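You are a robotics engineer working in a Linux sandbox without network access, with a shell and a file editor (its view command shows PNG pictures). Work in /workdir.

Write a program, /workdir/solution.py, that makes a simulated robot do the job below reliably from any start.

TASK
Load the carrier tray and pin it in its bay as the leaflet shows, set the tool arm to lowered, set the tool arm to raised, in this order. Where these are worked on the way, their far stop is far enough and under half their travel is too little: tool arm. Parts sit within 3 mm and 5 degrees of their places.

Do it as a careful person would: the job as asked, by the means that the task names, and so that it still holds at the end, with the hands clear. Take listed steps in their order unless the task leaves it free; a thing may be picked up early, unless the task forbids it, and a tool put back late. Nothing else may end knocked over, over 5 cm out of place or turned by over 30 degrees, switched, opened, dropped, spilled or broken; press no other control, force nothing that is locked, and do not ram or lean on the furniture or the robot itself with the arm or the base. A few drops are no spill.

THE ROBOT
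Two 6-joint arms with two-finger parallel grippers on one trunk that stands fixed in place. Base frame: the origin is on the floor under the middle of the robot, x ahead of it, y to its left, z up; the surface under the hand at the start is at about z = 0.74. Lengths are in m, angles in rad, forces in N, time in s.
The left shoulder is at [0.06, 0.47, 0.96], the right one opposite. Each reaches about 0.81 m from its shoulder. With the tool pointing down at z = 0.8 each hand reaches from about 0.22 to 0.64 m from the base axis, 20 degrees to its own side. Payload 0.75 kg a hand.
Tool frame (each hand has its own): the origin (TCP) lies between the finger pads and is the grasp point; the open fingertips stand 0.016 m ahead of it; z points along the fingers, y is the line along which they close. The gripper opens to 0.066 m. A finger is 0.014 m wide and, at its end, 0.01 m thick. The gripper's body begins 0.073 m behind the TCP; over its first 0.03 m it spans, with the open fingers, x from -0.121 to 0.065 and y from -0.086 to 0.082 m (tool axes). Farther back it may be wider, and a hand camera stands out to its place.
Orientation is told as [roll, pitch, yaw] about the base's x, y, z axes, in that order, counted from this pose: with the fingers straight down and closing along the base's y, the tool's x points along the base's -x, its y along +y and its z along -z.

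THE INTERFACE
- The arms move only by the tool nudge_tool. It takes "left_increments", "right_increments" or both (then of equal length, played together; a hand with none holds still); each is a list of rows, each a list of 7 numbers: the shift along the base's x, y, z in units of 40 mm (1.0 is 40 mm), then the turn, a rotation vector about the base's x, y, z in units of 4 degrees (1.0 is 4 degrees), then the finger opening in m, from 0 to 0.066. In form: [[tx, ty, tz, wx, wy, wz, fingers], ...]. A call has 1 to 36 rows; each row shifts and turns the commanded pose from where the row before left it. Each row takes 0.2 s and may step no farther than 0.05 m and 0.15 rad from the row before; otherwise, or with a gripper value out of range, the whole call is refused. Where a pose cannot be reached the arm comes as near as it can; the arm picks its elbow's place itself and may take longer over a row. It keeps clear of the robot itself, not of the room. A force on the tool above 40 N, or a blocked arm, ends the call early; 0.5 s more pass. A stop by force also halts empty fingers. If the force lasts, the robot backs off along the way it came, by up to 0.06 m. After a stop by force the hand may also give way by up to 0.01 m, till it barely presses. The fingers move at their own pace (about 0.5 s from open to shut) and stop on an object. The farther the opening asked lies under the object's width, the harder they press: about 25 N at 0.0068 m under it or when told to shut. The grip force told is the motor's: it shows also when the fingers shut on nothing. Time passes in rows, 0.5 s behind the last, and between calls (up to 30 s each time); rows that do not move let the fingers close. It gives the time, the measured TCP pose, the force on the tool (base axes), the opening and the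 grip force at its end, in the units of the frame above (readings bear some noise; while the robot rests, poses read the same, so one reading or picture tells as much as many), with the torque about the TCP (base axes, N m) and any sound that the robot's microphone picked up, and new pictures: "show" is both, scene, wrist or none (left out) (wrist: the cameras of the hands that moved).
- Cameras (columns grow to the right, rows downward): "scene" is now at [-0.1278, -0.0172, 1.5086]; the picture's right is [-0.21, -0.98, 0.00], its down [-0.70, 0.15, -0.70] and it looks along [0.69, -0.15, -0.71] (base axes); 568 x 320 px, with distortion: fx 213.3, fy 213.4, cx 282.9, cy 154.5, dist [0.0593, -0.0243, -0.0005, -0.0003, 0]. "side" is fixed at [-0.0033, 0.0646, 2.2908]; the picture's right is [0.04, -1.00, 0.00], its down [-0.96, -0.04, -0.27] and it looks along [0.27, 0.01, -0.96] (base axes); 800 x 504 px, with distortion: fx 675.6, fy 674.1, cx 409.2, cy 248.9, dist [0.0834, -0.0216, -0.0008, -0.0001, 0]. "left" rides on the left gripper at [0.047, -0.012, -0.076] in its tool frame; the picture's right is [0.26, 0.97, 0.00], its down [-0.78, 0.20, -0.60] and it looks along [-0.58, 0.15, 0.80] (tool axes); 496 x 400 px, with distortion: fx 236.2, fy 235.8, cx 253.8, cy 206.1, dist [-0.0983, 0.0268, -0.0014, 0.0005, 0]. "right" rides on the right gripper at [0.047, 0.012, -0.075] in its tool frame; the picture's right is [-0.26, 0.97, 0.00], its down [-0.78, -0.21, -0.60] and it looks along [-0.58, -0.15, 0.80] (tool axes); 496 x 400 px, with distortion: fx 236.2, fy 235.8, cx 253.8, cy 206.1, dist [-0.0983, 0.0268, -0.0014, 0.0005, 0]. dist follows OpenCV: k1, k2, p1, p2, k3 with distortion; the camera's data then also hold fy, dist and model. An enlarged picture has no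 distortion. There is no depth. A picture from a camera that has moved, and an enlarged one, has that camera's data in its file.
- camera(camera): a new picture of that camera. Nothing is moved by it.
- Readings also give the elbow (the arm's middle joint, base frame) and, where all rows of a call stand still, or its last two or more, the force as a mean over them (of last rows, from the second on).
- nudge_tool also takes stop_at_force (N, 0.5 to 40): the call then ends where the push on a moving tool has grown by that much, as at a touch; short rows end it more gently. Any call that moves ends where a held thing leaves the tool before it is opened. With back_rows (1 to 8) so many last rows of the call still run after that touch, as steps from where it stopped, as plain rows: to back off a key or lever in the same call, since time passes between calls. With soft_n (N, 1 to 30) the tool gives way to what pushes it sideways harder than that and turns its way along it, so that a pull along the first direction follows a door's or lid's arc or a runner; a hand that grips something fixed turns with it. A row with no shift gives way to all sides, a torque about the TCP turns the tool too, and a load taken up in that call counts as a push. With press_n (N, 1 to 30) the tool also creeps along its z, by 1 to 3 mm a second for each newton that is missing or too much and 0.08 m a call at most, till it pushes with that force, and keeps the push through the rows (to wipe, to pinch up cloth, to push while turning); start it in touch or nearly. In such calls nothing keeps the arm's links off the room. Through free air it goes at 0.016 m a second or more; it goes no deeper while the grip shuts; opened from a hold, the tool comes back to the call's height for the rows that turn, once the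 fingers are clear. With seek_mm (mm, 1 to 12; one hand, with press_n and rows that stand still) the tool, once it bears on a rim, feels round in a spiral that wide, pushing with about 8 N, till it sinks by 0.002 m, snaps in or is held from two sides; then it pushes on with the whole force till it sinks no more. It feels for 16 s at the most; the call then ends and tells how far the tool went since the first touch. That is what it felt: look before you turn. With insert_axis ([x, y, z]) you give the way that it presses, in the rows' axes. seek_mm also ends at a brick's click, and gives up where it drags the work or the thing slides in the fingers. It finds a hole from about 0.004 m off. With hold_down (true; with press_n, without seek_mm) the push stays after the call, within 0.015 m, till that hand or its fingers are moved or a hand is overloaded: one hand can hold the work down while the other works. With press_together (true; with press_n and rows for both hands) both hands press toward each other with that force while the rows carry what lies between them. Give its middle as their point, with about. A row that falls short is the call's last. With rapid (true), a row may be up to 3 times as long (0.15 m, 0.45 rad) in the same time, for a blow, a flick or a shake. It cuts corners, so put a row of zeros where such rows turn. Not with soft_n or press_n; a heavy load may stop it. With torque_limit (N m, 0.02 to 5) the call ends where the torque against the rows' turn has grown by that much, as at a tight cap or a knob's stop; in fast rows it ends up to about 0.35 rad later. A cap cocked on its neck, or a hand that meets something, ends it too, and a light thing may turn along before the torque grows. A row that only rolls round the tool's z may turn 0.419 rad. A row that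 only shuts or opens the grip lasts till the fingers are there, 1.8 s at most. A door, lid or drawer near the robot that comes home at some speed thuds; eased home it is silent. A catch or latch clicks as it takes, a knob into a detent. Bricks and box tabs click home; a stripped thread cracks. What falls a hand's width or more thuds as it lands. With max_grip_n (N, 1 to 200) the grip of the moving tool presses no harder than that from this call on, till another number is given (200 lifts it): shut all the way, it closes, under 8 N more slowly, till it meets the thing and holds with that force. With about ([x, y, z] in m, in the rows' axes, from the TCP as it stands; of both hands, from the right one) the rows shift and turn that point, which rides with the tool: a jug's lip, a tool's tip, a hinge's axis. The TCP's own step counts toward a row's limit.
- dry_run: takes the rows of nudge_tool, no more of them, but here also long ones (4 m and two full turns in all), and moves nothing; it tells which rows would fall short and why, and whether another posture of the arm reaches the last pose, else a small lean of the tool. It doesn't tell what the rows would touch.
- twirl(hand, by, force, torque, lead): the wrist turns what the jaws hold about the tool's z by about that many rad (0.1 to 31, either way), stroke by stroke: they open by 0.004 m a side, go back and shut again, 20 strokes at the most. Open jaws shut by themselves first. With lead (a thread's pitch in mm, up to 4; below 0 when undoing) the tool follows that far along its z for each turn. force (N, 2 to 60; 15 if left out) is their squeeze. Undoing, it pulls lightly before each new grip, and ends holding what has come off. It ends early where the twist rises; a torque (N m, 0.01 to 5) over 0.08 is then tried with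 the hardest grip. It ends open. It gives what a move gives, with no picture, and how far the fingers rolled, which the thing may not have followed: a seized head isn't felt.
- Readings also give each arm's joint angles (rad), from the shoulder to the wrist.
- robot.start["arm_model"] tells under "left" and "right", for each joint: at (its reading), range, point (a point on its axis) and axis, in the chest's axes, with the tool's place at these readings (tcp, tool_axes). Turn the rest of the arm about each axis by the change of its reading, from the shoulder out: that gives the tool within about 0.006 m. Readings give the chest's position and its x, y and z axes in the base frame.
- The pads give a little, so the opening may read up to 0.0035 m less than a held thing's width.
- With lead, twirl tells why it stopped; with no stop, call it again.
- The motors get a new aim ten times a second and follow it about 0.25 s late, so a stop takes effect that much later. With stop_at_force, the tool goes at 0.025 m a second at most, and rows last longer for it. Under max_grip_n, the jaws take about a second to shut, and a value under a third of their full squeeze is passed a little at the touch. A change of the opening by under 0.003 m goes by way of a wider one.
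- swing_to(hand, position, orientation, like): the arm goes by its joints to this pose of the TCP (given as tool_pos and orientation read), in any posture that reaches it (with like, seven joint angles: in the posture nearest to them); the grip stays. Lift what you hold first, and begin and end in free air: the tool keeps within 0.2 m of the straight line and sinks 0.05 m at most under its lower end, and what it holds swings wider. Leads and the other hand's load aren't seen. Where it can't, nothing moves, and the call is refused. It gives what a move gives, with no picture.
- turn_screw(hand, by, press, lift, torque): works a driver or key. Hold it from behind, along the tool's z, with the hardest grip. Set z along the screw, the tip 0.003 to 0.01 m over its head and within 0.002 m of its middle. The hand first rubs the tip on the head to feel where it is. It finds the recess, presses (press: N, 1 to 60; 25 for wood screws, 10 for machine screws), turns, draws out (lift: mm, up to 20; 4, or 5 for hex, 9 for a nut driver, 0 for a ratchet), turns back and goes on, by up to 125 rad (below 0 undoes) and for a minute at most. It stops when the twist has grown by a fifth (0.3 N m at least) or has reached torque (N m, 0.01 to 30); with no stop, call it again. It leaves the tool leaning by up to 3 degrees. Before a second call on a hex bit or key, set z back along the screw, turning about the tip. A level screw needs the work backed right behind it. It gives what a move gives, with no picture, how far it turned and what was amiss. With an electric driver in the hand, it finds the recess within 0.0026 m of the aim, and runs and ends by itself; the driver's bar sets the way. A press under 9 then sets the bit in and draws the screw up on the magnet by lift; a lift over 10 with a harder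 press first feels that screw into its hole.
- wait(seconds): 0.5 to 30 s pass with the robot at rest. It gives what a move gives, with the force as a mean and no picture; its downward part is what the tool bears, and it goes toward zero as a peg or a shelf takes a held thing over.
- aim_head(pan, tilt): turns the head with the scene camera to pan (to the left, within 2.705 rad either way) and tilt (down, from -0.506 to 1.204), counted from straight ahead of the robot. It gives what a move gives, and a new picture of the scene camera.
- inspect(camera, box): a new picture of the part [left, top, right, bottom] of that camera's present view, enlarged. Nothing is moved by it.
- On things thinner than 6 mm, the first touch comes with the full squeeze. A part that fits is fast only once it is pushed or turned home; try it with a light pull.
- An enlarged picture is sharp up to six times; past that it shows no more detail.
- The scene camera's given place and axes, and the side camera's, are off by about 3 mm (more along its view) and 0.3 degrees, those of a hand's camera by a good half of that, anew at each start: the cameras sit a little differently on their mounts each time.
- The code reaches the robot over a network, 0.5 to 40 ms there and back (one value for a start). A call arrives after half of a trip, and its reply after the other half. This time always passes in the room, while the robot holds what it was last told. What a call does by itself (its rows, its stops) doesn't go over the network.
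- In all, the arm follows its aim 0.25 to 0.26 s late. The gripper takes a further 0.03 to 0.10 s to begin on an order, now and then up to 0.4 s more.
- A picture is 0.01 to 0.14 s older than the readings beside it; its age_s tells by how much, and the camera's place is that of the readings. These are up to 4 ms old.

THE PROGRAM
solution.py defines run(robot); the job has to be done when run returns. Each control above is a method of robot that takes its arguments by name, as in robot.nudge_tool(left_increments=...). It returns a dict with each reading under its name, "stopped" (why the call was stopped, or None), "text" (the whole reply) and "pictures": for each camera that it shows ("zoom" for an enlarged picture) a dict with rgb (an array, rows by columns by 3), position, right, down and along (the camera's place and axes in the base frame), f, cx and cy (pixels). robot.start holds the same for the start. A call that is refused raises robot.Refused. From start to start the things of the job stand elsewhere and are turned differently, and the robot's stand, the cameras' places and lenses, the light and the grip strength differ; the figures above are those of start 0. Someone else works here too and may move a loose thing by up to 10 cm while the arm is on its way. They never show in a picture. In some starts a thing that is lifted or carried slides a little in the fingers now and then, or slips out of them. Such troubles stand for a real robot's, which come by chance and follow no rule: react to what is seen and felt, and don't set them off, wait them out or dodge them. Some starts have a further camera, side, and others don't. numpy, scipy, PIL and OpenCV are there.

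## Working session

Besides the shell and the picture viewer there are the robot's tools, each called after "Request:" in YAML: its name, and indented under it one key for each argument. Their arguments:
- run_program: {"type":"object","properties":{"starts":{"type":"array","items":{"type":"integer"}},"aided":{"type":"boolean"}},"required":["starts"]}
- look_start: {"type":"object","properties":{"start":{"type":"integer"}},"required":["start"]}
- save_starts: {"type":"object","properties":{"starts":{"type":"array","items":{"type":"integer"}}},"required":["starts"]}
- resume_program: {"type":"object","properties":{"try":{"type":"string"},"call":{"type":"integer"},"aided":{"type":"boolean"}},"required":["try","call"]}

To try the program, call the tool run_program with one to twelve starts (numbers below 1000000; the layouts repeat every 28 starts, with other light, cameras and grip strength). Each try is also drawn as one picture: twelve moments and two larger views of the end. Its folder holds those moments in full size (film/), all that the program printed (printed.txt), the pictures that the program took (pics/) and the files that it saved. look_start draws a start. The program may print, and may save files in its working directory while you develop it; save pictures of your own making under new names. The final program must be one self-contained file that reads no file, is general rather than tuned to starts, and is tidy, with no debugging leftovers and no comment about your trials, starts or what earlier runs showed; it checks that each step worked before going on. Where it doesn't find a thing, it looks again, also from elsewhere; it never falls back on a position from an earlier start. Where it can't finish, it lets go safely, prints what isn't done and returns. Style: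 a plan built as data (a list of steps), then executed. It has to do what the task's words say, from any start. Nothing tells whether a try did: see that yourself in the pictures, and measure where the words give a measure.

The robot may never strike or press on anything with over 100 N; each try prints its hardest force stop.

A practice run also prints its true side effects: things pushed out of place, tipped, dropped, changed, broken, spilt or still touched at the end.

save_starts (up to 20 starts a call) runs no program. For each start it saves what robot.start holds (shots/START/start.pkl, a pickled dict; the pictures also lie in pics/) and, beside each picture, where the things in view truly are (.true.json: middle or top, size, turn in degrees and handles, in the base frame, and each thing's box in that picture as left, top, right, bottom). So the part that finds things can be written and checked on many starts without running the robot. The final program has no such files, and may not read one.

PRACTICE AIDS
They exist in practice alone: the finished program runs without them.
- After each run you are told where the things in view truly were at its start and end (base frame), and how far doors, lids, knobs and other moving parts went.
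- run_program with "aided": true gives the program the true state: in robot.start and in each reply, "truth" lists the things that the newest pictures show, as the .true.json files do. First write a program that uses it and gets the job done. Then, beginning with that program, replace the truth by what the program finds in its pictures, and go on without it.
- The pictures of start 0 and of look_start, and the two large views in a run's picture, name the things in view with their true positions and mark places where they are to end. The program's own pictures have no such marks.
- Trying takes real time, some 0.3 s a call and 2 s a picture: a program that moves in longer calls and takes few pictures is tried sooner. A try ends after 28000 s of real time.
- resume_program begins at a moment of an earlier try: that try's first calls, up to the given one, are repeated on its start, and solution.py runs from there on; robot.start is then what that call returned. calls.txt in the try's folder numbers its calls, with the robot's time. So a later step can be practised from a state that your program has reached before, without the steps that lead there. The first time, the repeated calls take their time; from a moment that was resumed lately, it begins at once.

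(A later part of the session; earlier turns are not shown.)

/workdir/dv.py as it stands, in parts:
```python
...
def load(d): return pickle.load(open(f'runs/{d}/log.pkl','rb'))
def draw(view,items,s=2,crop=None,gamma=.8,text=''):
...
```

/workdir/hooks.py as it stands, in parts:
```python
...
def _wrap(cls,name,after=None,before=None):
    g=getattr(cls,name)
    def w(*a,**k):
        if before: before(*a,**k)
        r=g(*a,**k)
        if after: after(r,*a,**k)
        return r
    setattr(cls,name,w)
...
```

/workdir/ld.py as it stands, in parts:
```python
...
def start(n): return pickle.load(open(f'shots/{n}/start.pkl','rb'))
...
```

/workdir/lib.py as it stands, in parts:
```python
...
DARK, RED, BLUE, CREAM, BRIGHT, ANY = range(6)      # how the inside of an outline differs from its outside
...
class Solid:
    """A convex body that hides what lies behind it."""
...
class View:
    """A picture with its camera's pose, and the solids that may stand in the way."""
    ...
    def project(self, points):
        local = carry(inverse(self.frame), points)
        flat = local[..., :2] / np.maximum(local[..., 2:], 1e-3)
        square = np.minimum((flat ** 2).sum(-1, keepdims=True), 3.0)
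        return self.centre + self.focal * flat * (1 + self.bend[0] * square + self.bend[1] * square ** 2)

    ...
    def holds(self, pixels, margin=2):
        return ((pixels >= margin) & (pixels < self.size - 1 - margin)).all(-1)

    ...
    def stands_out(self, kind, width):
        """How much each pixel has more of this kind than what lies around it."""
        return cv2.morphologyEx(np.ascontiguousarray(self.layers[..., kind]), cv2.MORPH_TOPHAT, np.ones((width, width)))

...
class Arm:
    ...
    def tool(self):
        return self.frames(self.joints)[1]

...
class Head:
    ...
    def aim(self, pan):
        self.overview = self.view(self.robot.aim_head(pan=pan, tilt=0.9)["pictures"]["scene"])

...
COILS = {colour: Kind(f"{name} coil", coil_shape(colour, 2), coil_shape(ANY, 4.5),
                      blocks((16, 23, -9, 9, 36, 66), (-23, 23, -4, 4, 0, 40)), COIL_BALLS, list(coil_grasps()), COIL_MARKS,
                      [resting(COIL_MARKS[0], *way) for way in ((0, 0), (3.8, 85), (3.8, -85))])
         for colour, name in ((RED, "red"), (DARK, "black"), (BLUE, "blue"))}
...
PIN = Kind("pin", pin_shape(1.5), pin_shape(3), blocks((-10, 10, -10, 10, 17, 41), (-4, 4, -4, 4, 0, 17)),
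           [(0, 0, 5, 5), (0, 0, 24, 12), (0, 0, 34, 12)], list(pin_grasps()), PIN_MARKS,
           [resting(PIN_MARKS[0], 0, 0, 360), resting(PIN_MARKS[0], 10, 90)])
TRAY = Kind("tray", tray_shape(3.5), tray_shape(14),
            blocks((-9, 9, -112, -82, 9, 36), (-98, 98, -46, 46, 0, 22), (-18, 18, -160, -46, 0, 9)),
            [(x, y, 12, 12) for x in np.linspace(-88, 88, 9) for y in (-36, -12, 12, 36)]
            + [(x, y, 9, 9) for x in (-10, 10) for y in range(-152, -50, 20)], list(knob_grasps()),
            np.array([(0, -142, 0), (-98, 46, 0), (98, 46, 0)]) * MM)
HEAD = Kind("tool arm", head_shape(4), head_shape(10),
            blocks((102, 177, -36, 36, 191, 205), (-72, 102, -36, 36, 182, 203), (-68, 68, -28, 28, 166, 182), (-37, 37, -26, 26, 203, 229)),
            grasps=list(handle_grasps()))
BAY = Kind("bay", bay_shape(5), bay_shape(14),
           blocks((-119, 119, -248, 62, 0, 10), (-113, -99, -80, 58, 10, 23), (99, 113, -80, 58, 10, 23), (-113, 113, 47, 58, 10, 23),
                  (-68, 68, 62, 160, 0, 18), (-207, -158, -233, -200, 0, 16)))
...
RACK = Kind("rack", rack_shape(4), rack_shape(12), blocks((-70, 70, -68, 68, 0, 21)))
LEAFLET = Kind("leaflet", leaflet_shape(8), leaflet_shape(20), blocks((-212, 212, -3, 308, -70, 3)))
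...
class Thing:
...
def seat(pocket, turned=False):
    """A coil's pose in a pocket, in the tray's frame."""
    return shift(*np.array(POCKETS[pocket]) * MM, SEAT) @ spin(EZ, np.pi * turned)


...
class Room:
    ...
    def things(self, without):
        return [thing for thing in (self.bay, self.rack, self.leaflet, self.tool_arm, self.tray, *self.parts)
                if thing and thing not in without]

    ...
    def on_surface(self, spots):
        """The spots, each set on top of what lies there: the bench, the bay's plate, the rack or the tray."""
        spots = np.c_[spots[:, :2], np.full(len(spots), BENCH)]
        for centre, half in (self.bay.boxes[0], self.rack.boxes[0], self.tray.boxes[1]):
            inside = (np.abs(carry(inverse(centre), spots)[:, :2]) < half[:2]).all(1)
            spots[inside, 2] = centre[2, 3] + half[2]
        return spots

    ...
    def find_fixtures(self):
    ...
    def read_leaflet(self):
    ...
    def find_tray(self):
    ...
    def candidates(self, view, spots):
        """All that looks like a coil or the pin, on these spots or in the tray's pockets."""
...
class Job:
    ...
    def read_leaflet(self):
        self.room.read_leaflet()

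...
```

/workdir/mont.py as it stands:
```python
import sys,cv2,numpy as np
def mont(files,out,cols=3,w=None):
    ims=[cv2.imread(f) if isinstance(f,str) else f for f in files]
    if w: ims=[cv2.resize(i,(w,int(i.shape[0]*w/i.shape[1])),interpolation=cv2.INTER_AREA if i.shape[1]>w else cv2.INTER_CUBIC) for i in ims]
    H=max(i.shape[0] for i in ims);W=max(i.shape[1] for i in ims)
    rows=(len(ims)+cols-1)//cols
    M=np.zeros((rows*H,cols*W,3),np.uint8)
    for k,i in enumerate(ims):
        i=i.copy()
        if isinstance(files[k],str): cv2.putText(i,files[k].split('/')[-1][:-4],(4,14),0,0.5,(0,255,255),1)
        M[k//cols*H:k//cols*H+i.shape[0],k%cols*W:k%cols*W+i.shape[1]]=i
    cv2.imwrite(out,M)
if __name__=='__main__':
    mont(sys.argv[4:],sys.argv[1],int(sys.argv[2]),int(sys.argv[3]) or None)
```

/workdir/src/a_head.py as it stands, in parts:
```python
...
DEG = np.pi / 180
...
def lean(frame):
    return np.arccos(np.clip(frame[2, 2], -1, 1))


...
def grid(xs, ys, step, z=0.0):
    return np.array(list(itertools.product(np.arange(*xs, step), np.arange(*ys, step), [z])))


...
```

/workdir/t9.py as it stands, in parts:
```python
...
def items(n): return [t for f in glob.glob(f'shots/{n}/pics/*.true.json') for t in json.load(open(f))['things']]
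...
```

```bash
            elif arm.load and (arm.tool @ arm.hold)[2, 3] < BENCH + 0.04:
                arm.go(shift(z=LIFT) @ arm.tool, pace=0.005, learn=False)


def plan(job):
    room = job.room

    def achieved(name):
        return lambda: name in job.achieved

    def loaded(count):
        return lambda: len(job.seated()) >= count or job.tray_home()

    return [
        Step("move the arms out of the camera's way", job.clear_view, achieved("clear view")),
        Step("find the bay", job.find_bay, lambda: room.bay and room.rack),
        Step("read the leaflet", job.read_leaflet, lambda: room.order),
        *(Step(f"calibrate the {arm.name} arm", partial(job.calibrate, arm), achieved(arm.name), 4) for arm in job.arms),
        Step("survey the bench", job.survey, achieved("survey"), 40),
        Step("free the hands", job.free_hands, lambda: all(arm.load in (None, room.tool_arm) for arm in job.arms)),
        Step("find all parts", job.search, lambda: job.pinned() or not (room.lacking(room.parts) or any(part.doubtful for part in job.loose())), 12),
        *(Step(f"load coil {count}", job.load_coil, loaded(count)) for count in range(1, len(POCKETS) + 1)),
        Step("clear the tray's way", job.clear_corridor, lambda: job.tray_home() or not job.in_the_way()),
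        Step("bring the tray to the bay", job.bring_tray, job.tray_before_bay),
        Step("check the load", job.check_load, lambda: "check" in job.achieved or job.tray_home()),
        Step("slide the tray home", job.slide_tray, job.tray_home),
        Step("pin the tray", job.pin_tray, job.pinned),
        Step("lower the tool arm", partial(job.set_tool_arm, "lowered", STROKE), achieved("lowered"), 4),
        Step("raise the tool arm", partial(job.set_tool_arm, "raised", 0.0), achieved("raised"), 4),
        Step("withdraw and check", job.finish, achieved("finish"), 4),
    ]


def run(robot):
    job = Job(robot)
    steps = plan(job)
    while (step := next((step for step in steps if not step.done()), None)) and step.tries:
        step.tries -= 1
        try:
            step.act()
        except (Trouble, robot.Refused) as trouble:
            print(f"{step.name}: {trouble}")
            try:
                job.recover()
            except (Trouble, robot.Refused) as further:
                print(f"getting clear: {further}")
    if step:
        print("Not done:", ", ".join(later.name for later in steps[steps.index(step):]))
E
sed -i 's/^from dataclasses import dataclass, field/from dataclasses import dataclass\nfrom functools import partial\nfrom typing import Callable/' src/a_head.py
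cat > devwrap.py <<'E'

# ======== DEV
import pickle as _pk, time as _tm, traceback as _tb
np.set_printoptions(precision=1,suppress=True,linewidth=200)
_LOG=[]; _T0=_tm.time(); _OUT=open('dev.txt','w')
def say(*a):
    print(f'[{len(_LOG)} {_tm.time()-_T0:.0f}s]',*a,file=_OUT,flush=True)
def _pack(r):
    r=dict(r); r.pop('text',None)
    r['pictures']={k:{**p,'rgb':cv2.imencode('.png',p['rgb'])[1].tobytes()} for k,p in (r.get('pictures') or {}).items()}
    return r
class _Proxy:
    def __init__(s,robot): s.r=robot; s.start=robot.start; s.Refused=robot.Refused; s.f=open('log.pk','wb'); s.put('start',{},robot.start)
    def put(s,name,k,r): _LOG.append(name); _pk.dump((name,k,_pack(r) if isinstance(r,dict) else r),s.f); s.f.flush()
    def __getattr__(s,name):
        def call(**k):
            try: r=getattr(s.r,name)(**k)
            except s.Refused as e: s.put(name,k,str(e)); raise
            s.put(name,k,r)
            if r.get('stopped'): say('STOPPED',r['stopped'])
            t=r.get('text','')
            for w in ('thud','click','crack','sound','heard'):
                if w in t: say('SOUND',[l for l in t.split('\n') if w in l][:1]); break
            return r
        return call
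exec(_HOOKS)
_run=run
def run(robot):
    try: _run(_Proxy(robot))
    except _Stop: pass
    except Exception: say(_tb.format_exc()); print(_tb.format_exc()[-600:])
    say('END'); print('calls',len(_LOG),'real',round(_tm.time()-_T0),'cpu',round(_tm.process_time()))
E
cat > hooks.py <<'E'
class _Stop(Exception): pass
def _f(F): return f"[{F[0,3]*1e3:.1f} {F[1,3]*1e3:.1f} {F[2,3]*1e3:.1f}|{' '.join(f'{x:.1f}' for x in turn_of(F)/DEG)}]"
def _wrap(cls,name,after=None,before=None):
    g=getattr(cls,name)
    def w(*a,**k):
        if before: before(*a,**k)
        r=g(*a,**k)
        if after: after(r,*a,**k)
        return r
    setattr(cls,name,w)
_plan=plan
def plan(job):
    globals()['JOB']=job
    steps=_plan(job)
    for st in steps:
        def act(st=st,g=st.act):
            if STOP_AT and st.name.startswith(STOP_AT): raise _Stop
            say('STEP',st.name,st.tries)
            try: g()
            except Exception as e: say('TROUBLE',e); raise
        st.act=act
    return steps
def _parts(r,room,*a,**k): say('  parts',[(p.kind.name[:3],round(p.score,2),'c' if p.checked else '',(p.middle*1e3).round().astype(int).tolist(),round(lean(p.frame)/DEG)) for p in room.parts])
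_wrap(Room,'survey',_parts); _wrap(Room,'revise',_parts)
_wrap(Room,'find_tray',lambda r,room: say('  tray',_f(room.tray.frame),'in bay',_f(inverse(room.bay.frame)@room.tray.frame)))
_wrap(Room,'note',lambda r,room,eye,state,thing,m: say('  note',thing.kind.name,round(m.score,2),round(m.seen,2),'moved',_f(inverse(thing.frame)@m.frame)))
_wrap(Job,'calibrate',lambda r,job,arm: say('  errors',arm.errors*1e3,job.room.head.errors*1e3,'misfits',np.array([np.linalg.norm(s.misfit(s.eye.errors,s.thing.frame)) for s in job.room.sightings])))
_wrap(Job,'move',before=lambda job,h,rim=None: say('  hop',h.thing.kind.name,h.arm.name,'final' if h.final else 'relay',round(h.cost,1),'from',_f(h.thing.frame),'to',_f(h.goal),'lean',round(180-lean(h.grasp.frame)/DEG),'w',h.grasp.width,'gc',round(h.grasp.cost,2)))
_wrap(Arm,'grip',lambda r,arm,*o: say('  grip',o,'gap',round(arm.gap*1e3,1)))
_go=Arm.go
def _go2(arm,*stops,**k):
    _go(arm,*stops,**k); say('    go miss',(arm.tool[:3,3]-stops[-1][:3,3])*1e3,turn_of(arm.tool@inverse(stops[-1]))/DEG,'F',arm.force)
Arm.go=_go2
_fit=View.fit
def _fit2(v,shape,frame,*a,**k):
    m=_fit(v,shape,frame,*a,**k); globals()['_LAST']=(m,frame); return m
View.fit=_fit2
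def _m(tag):
    m,f=_LAST; say('   ',tag,round(m.score,2),round(m.seen,2),'moved',_f(inverse(f)@m.frame))
_wrap(Job,'measure',lambda r,job,v,t,*a: _m('measure '+t.kind.name))
_wrap(Job,'measure_tray',lambda r,job,v,arm: (_m('tray'),arm.load and say('      load in tray',_f(inverse(job.room.tray.frame)@arm.tool@arm.hold))))
_wrap(Job,'measure_hold',lambda r,job,v,arm,g: (_m('hold'),say('      vs grasp',_f(g.frame@arm.hold))))
_wrap(Job,'tool_arm_depth',lambda r,job: say('  depth',round(r*1e3,1)))
E
cat > dev.sh <<'E'
#!/bin/bash
# dev.sh WATCH_SECONDS [STOP_AT]
./mk.sh
(echo "WATCH=$1; STOP_AT='$2'"; cat watchdog.py lib.py; python3 -c "print('_HOOKS='+repr(open('hooks.py').read()))"; cat devwrap.py) > solution.py
python3 -m py_compile solution.py && echo built
E
chmod +x dev.sh; ./dev.sh 900 "load coil"
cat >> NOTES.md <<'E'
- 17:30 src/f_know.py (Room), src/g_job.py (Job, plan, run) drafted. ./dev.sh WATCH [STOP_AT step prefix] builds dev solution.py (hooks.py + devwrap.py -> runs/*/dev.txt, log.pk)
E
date
```

```text
/dev/vda        252G  1.8G   80G   3% /
built
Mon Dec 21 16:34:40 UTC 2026
```

Request:
run_program:
  starts: [0,2]
  aided: true

```text
start 0: the program ran to its end; ended at 211 s after 58 calls; force stops 0; side effects: none; picture: runs/012_start0/film.png
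truly, at the start (base frame, m): carrier tray middle [0.461, 0.252, 0.758], turned 53.0 degrees; sample coil middle [0.231, -0.066, 0.773], turned -58.0 degrees; sample coil middle [0.468, -0.073, 0.783], turned -144.0 degrees; sample coil middle [0.447, -0.013, 0.783], turned -119.0 degrees; sample coil middle [0.353, 0.065, 0.783], turned -164.0 degrees; sample coil middle [0.35, -0.423, 0.773], turned -104.0 degrees; sample coil middle [0.36, -0.013, 0.783], turned 82.0 degrees; index pin middle [0.282, 0.123, 0.76], turned -147.0 degrees; tool arm middle [0.505, -0.021, 0.981], slid to 0.0 (shut 0.0, open 0.08); fourth feeler middle [0.483, 0.041, 0.913], slid to -0.0 (shut 0.0, open 0.007)
truly, at the end (base frame, m): carrier tray middle [0.461, 0.252, 0.758], turned 53.0 degrees; sample coil middle [0.231, -0.066, 0.773], turned -58.0 degrees; sample coil middle [0.468, -0.073, 0.783], turned -144.0 degrees; sample coil middle [0.447, -0.013, 0.783], turned -119.0 degrees; sample coil middle [0.353, 0.065, 0.783], turned -164.0 degrees; sample coil middle [0.35, -0.423, 0.773], turned -104.0 degrees; sample coil middle [0.36, -0.013, 0.783], turned 82.0 degrees; index pin middle [0.282, 0.123, 0.76], turned -147.0 degrees; tool arm middle [0.505, -0.021, 0.981], slid to 0.0 (shut 0.0, open 0.08)
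truly, parts that move: tool arm slides from 0 (shut) to 80 (open) mm: 0 at the start, 0 to 0 on the way, 0 at the end; fourth feeler slides from 0 (shut) to 7 (open) mm: -0 at the start, -0 to -0 on the way, -0 at the end; sixth feeler slides from 0 (shut) to 7 (open) mm: -0 at the start, -0 to -0 on the way, -0 at the end; first feeler slides from 0 (shut) to 7 (open) mm: -0 at the start, -0 to -0 on the way, -0 at the end; fifth feeler slides from 0 (shut) to 7 (open) mm: -0 at the start, -0 to -0 on the way, -0 at the end; third feeler slides from 0 (shut) to 7 (open) mm: -0 at the start, -0 to -0 on the way, -0 at the end
calls 59 real 154 cpu 53

start 2: the program ran to its end; ended at 326 s after 92 calls; force stops 0; side effects: none; picture: runs/012_start2/film.png
truly, at the start (base frame, m): carrier tray middle [0.494, 0.253, 0.758], turned 122.0 degrees; sample coil middle [0.558, -0.385, 0.773], turned 86.0 degrees; sample coil middle [0.557, -0.25, 0.773], turned 121.0 degrees; sample coil middle [0.323, -0.22, 0.773], turned -45.0 degrees; sample coil middle [0.494, -0.043, 0.783], turned 88.0 degrees; sample coil middle [0.441, -0.203, 0.747], turned 120.0 degrees; sample coil middle [0.579, -0.071, 0.783], turned -35.0 degrees; index pin middle [0.279, 0.002, 0.76], turned 44.0 degrees; tool arm middle [0.555, -0.071, 0.981], slid to 0.0 (shut 0.0, open 0.08); fifth feeler middle [0.533, -0.07, 0.913], slid to -0.0 (shut 0.0, open 0.007)
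truly, at the end (base frame, m): carrier tray middle [0.494, 0.253, 0.758], turned 122.0 degrees; sample coil middle [0.558, -0.385, 0.773], turned 86.0 degrees; sample coil middle [0.557, -0.25, 0.773], turned 121.0 degrees; sample coil middle [0.323, -0.22, 0.773], turned -45.0 degrees; sample coil middle [0.494, -0.043, 0.783], turned 88.0 degrees; sample coil middle [0.441, -0.203, 0.747], turned 120.0 degrees; sample coil middle [0.579, -0.071, 0.783], turned -35.0 degrees; index pin middle [0.279, 0.002, 0.76], turned 44.0 degrees; tool arm middle [0.555, -0.071, 0.981], slid to 0.0 (shut 0.0, open 0.08)
truly, parts that move: tool arm slides from 0 (shut) to 80 (open) mm: 0 at the start, 0 to 0 on the way, 0 at the end; fifth feeler slides from 0 (shut) to 7 (open) mm: -0 at the start, -0 to -0 on the way, -0 at the end; first feeler slides from 0 (shut) to 7 (open) mm: -0 at the start, -0 to -0 on the way, -0 at the end; fourth feeler slides from 0 (shut) to 7 (open) mm: -0 at the start, -0 to -0 on the way, -0 at the end; sixth feeler slides from 0 (shut) to 7 (open) mm: -0 at the start, -0 to -0 on the way, -0 at the end; third feeler slides from 0 (shut) to 7 (open) mm: -0 at the start, -0 to -0 on the way, -0 at the end; second feeler slides from 0 (shut) to 7 (open) mm: -0 at the start, -0 to -0 on the way, -0 at the end
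find all parts: a blue coil isn't in sight
calls 93 real 259 cpu 98
```

```bash
cd /workdir; cut -c1-420 runs/012_start0/dev.txt; cut -c1-420 runs/012_start2/dev.txt | tail -n +20
```

```text
[1 0s] STEP move the arms out of the camera's way 8
[3 2s] STEP find the bay 8
[5 6s]   note bay 0.75 1.0 moved [-0.0 0.6 -0.8|0.1 0.1 0.0]
[6 8s]   note rack 0.93 1.0 moved [0.2 0.5 -0.7|0.1 -0.1 -0.0]
[6 8s] STEP read the leaflet 8
[7 10s] STEP calibrate the left arm 3
[8 13s]   tray [419.4 292.1 740.0|0.0 0.0 52.9] in bay [-286.4 -96.1 0.0|0.0 0.0 142.7]
[8 13s]   note tray 0.91 1.0 moved [0.3 -0.2 -4.2|0.2 -0.3 -0.0]
[10 17s]   note tray 0.89 0.94 moved [2.5 -0.3 -1.5|1.0 -3.4 -3.2]
[12 23s]   note tray 0.91 0.97 moved [1.8 1.1 -1.9|-0.5 -0.1 -0.2]
[15 29s]   note tray 0.87 0.95 moved [1.9 2.0 -0.8|0.4 -0.2 0.1]
[18 37s]   note bay 0.72 0.72 moved [-0.5 -0.1 -1.4|1.2 -0.2 -0.2]
[21 44s]   note tray 0.87 0.88 moved [-0.0 0.0 -0.3|0.2 0.2 -0.2]
[23 49s]   note tray 0.91 0.94 moved [-0.4 -1.5 0.5|-0.2 -0.1 0.3]
[26 58s]   note bay 0.78 0.78 moved [0.4 1.1 -0.5|1.5 -0.3 -0.3]
[26 58s]   errors [-12.9 -11.9  -0.3  51.7   4.   27.5   3.8   2.5  -3.8   0.   -0.   -2.4  -5.7  -0.3  -0.4] [-0.9 -0.6  7.9 -7.  -0.3 -0. ] misfits [3.5 0.9 1.7 1.8 1.  1.2 3.4 0.9 1.2 2.9]
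[26 58s] STEP calibrate the right arm 3
[29 65s]   tray [419.1 286.3 740.0|0.0 0.0 52.9] in bay [-286.5 -94.1 0.0|0.0 0.0 142.8]
[31 69s]   note rack 0.82 0.94 moved [0.2 3.3 0.7|3.5 -3.3 7.1]
[33 74s]   note rack 0.87 1.0 moved [2.1 2.7 -3.4|-0.2 -0.0 -0.2]
[35 79s]   note rack 0.89 1.0 moved [0.1 2.4 -0.9|0.3 0.2 0.1]
[38 86s]   note bay 0.76 0.72 moved [0.6 -2.4 -0.5|0.7 -0.6 0.1]
[41 93s]   note rack 0.93 0.97 moved [-0.9 0.4 0.9|0.0 0.2 -0.0]
[44 100s]   note rack 0.9 0.9 moved [0.7 1.0 -0.6|0.3 -0.1 -0.1]
[47 108s]   note bay 0.81 0.76 moved [-0.5 -0.4 -0.6|0.1 0.2 -0.1]
[47 110s]   errors [-30.8  -5.8   6.5  94.   10.9  49.7   7.6  -0.4   1.5  -0.1   1.6   1.    0.5  -1.7  -1. ] [-2.3 -0.7 10.3 -0.6 -0.  -1.3] misfits [1.9 1.1 1.5 1.8 1.3 1.3 1.2 1.7 0.8 0.7 0.7]
[47 110s] STEP survey the bench 39
[51 118s]   tray [418.0 290.4 740.0|0.0 0.0 52.8] in bay [-286.8 -94.2 0.0|0.0 0.0 142.7]
[59 154s]   parts [('bla', 0.94, '', [367, -2, 780], 1), ('blu', 0.89, '', [450, -16, 780], 2), ('bla', 0.87, '', [468, -75, 781], 2), ('red', 0.83, '', [352, -429, 771], 2), ('blu', 0.82, '', [351, 67, 780], 1), ('red', 0.79, '', [240, -70, 771], 1), ('pin', 0.77, '', [288, 128, 765], 1)]
[59 154s] END
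[31 69s]   note rack 0.92 1.0 moved [0.8 -5.7 3.4|-0.6 -0.1 0.5]
[34 75s]   note rack 0.92 0.97 moved [1.0 1.0 0.2|0.1 -0.4 -0.3]
[38 83s]   note bay 0.72 0.79 moved [3.6 0.0 1.5|1.2 -0.7 0.4]
[41 90s]   note rack 0.93 0.97 moved [-1.4 0.1 0.7|0.2 0.5 -0.0]
[44 96s]   note rack 0.88 0.9 moved [0.0 1.1 0.0|0.4 -0.3 0.0]
[46 101s]   note bay 0.83 0.84 moved [0.0 2.0 1.1|0.8 -0.0 0.1]
[46 102s]   errors [ -3.   -6.7   2.4   0.5   1.  -11.7  -1.5  -1.5  -0.2   0.   -0.6  -4.    0.5  -0.   -0.1] [0.2 0.7 2.1 4.1 2.2 1.6] misfits [1.9 1.  2.1 1.3 1.1 1.4 0.8 3.9 0.9 0.9 2.4]
[46 102s] STEP survey the bench 39
[50 111s]   tray [443.3 220.7 740.0|0.0 0.0 121.6] in bay [-273.5 -115.8 0.0|-0.0 -0.0 -148.2]
[58 145s]   parts [('bla', 0.91, '', [554, -246, 771], 2), ('blu', 0.86, '', [497, -37, 779], 1), ('bla', 0.86, '', [586, -78, 782], 1), ('red', 0.84, '', [560, -381, 770], 1), ('blu', 0.77, '', [328, -229, 771], 2), ('pin', 0.75, '', [281, 1, 765], 1)]
[58 145s] STEP find all parts 11
[60 153s]   parts [('bla', 0.91, '', [554, -246, 771], 2), ('red', 0.84, '', [560, -381, 770], 1), ('blu', 0.77, '', [328, -229, 771], 2), ('pin', 0.75, '', [281, 1, 765], 1), ('blu', 0.8, 'c', [495, -37, 780], 1), ('bla', 0.66, 'c', [586, -79, 781], 1)]
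[62 161s]   parts [('bla', 0.91, '', [554, -246, 771], 2), ('red', 0.84, '', [560, -381, 770], 1), ('blu', 0.77, '', [328, -229, 771], 2), ('bla', 0.66, 'c', [586, -79, 781], 1), ('pin', 0.79, 'c', [278, 1, 766], 1), ('blu', 0.66, 'c', [496, -37, 779], 1)]
[65 172s]   parts [('blu', 0.77, '', [328, -229, 771], 2), ('bla', 0.66, 'c', [586, -79, 781], 1), ('pin', 0.79, 'c', [278, 1, 766], 1), ('blu', 0.66, 'c', [496, -37, 779], 1), ('bla', 0.78, 'c', [553, -244, 771], 1)]
[67 178s]   parts [('bla', 0.66, 'c', [586, -79, 781], 1), ('pin', 0.79, 'c', [278, 1, 766], 1), ('blu', 0.66, 'c', [496, -37, 779], 1), ('bla', 0.78, 'c', [553, -244, 771], 1), ('red', 0.64, 'c', [436, -198, 750], 91)]
[70 187s]   parts [('bla', 0.66, 'c', [586, -79, 781], 1), ('pin', 0.79, 'c', [278, 1, 766], 1), ('blu', 0.66, 'c', [496, -37, 779], 1), ('bla', 0.78, 'c', [553, -244, 771], 1), ('red', 0.64, 'c', [436, -198, 750], 91)]
[72 194s]   parts [('bla', 0.66, 'c', [586, -79, 781], 1), ('pin', 0.79, 'c', [278, 1, 766], 1), ('blu', 0.66, 'c', [496, -37, 779], 1), ('bla', 0.78, 'c', [553, -244, 771], 1), ('red', 0.64, 'c', [436, -198, 750], 91)]
[75 204s]   parts [('bla', 0.66, 'c', [586, -79, 781], 1), ('pin', 0.79, 'c', [278, 1, 766], 1), ('blu', 0.66, 'c', [496, -37, 779], 1), ('bla', 0.78, 'c', [553, -244, 771], 1), ('red', 0.64, 'c', [436, -198, 750], 91), ('red', 0.72, 'c', [558, -379, 771], 2)]
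[77 210s]   parts [('bla', 0.66, 'c', [586, -79, 781], 1), ('pin', 0.79, 'c', [278, 1, 766], 1), ('blu', 0.66, 'c', [496, -37, 779], 1), ('bla', 0.78, 'c', [553, -244, 771], 1), ('red', 0.64, 'c', [436, -198, 750], 91), ('red', 0.72, 'c', [558, -379, 771], 2)]
[80 216s]   parts [('bla', 0.66, 'c', [586, -79, 781], 1), ('pin', 0.79, 'c', [278, 1, 766], 1), ('blu', 0.66, 'c', [496, -37, 779], 1), ('bla', 0.78, 'c', [553, -244, 771], 1), ('red', 0.64, 'c', [436, -198, 750], 91), ('red', 0.72, 'c', [558, -379, 771], 2)]
[82 223s]   parts [('bla', 0.66, 'c', [586, -79, 781], 1), ('pin', 0.79, 'c', [278, 1, 766], 1), ('blu', 0.66, 'c', [496, -37, 779], 1), ('bla', 0.78, 'c', [553, -244, 771], 1), ('red', 0.64, 'c', [436, -198, 750], 91), ('red', 0.72, 'c', [558, -379, 771], 2)]
[82 223s] TROUBLE a blue coil isn't in sight
[82 223s] STEP survey the bench 38
[85 229s]   tray [443.3 220.7 740.0|0.0 0.0 121.6] in bay [-273.5 -115.8 0.0|-0.0 -0.0 -148.2]
[93 259s]   parts [('pin', 0.79, 'c', [278, 1, 766], 1), ('bla', 0.78, 'c', [553, -244, 771], 1), ('red', 0.72, 'c', [558, -379, 771], 2), ('blu', 0.66, 'c', [496, -37, 779], 1), ('bla', 0.66, 'c', [586, -79, 781], 1), ('blu', 0.77, '', [328, -229, 771], 2), ('red', 0.64, 'c', [436, -198, 750], 91)]
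[93 259s] END
```

```bash
cd /workdir; cat >> hooks.py <<'E'
_VF=open('views.pk','wb')
def _dump(v,eye):
    room=JOB.room
    _pk.dump(dict(i=len(_LOG)-1,eye=eye,frame=v.frame,solids=[(s.points,s.planes) for s in v.solids],things=[(t.kind.name,t.frame,t.score,t.checked) for t in room.things(())],
        arms=[dict(tool=a.tool,gap=a.gap,load=a.load and a.load.kind.name,hold=a.hold,joints=a.joints,errors=a.errors) for a in room.arms],head=room.head.errors),_VF); _VF.flush()
_wrap(Arm,'look',lambda v,arm,*a: _dump(v,arm.name)); _wrap(Head,'view',lambda v,h,p: _dump(v,'scene'))
E
cat >> dv.py <<'E'
def allpk(f):
    out=[]
    with open(f,'rb') as h:
        try:
            for _ in range(5000): out.append(pickle.load(h))
        except Exception: pass
    return out
KINDS={k.name:k for k in [*COILS.values(),PIN,TRAY,HEAD,BAY,RACK,LEAFLET]}
class Try:
    def __init__(s,d):
        import glob,os
        d=glob.glob(f'runs/*{d}')[0]; s.log=allpk(d+'/log.pk'); s.views={v['i']:v for v in allpk(d+'/views.pk')} if os.path.exists(d+'/views.pk') else {}
        s.start=dict(s.log[0][2]); s.start['pictures']={k:s.dec(p) for k,p in s.start['pictures'].items()}
    def dec(s,p): return {**p,'rgb':cv2.imdecode(np.frombuffer(p['rgb'],np.uint8),1)}
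    def pic(s,i): return s.dec(list(s.log[i][2]['pictures'].values())[0])
    def view(s,i):
        w=s.views[i]; return View(s.pic(i),w['frame'],[Solid(*x) for x in w['solids']])
    def room(s,i):
        w=s.views[i]; R=Room(s); R.surveys=1; R.head.errors=w['head']
        for n,f,sc,ch in w['things']:
            t=Thing(KINDS[n],f,sc,ch); a={'bay':'bay','rack':'rack','leaflet':'leaflet','tool arm':'tool_arm','tray':'tray'}.get(n)
            setattr(R,a,t) if a else R.parts.append(t)
        for a,d in zip(R.arms,w['arms']):
            a.joints,a.errors,a.gap,a.hold,a.margin=d['joints'],d['errors'],d['gap'],d['hold'],0; a.load=d['load'] and Thing(KINDS[d['load']],a.tool@a.hold)
        R.order=[(COILS[c],seat(k)) for k,c in enumerate((RED,DARK,BLUE,BLUE,RED,DARK))]
        return R
    def truth(s,i): return s.log[i][2].get('truth')
    def show(s,i,sc=1):
        R=s.room(i); v=s.view(i); it=[(t.kind.shape,t.frame) for t in R.things(())]+[(a.load.kind.shape,a.load.frame,(255,0,255)) for a in R.arms if a.load]
        return draw(v,it,sc,text=str(i))
E
cat > t18.py <<'E'
from dv import *
import time
T=Try('012_start2'); R=Room(T); 
class Rep:
    i=3
    def aim_head(s,**k): return s.nxt()
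    def inspect(s,**k): return s.nxt()
    def nxt(s):
        r=T.log[s.i][2]; s.i+=1; return dict(pictures={k:T.dec(p) for k,p in r['pictures'].items()})
rep=R.head.robot=Rep(); R.head.aim(0); R.find_fixtures(); R.read_leaflet(); R.find_tray()
ims=[]
for i in range(50,58):
    v=R.head.view(T.pic(i)); c=np.array([.441,-.203,.747])
    if v.holds(v.project(c),40):
        spots=R.on_surface(c+grid((-.05,.05),(-.05,.05),.0025)); t0=time.time()
        F=sorted(R.candidates(v,spots),key=lambda t:-t.score); print(i,time.time()-t0,[(f.kind.name,round(f.score,2),round(lean(f.frame)/DEG)) for f in F[:6]])
        ims+=[draw(v,[(f.kind.shape,f.frame)],4,crop=60) for f in F[:3]]
        im=cv2.GaussianBlur(v.stands_out(DARK,23),(0,0),1.5); ims.append(cv2.cvtColor(np.uint8(np.clip(im*255,0,255)),8))
mont(ims,'pics/m.png',4,450)
E
rm -f pics/m.png; timeout 200 python3 t18.py
```

```text
51 2.7890682220458984 [('black coil', 0.55, 87), ('black coil', 0.51, 76), ('black coil', 0.47, 89), ('pin', 0.46, 105), ('black coil', 0.46, 89), ('red coil', 0.45, 86)]
```

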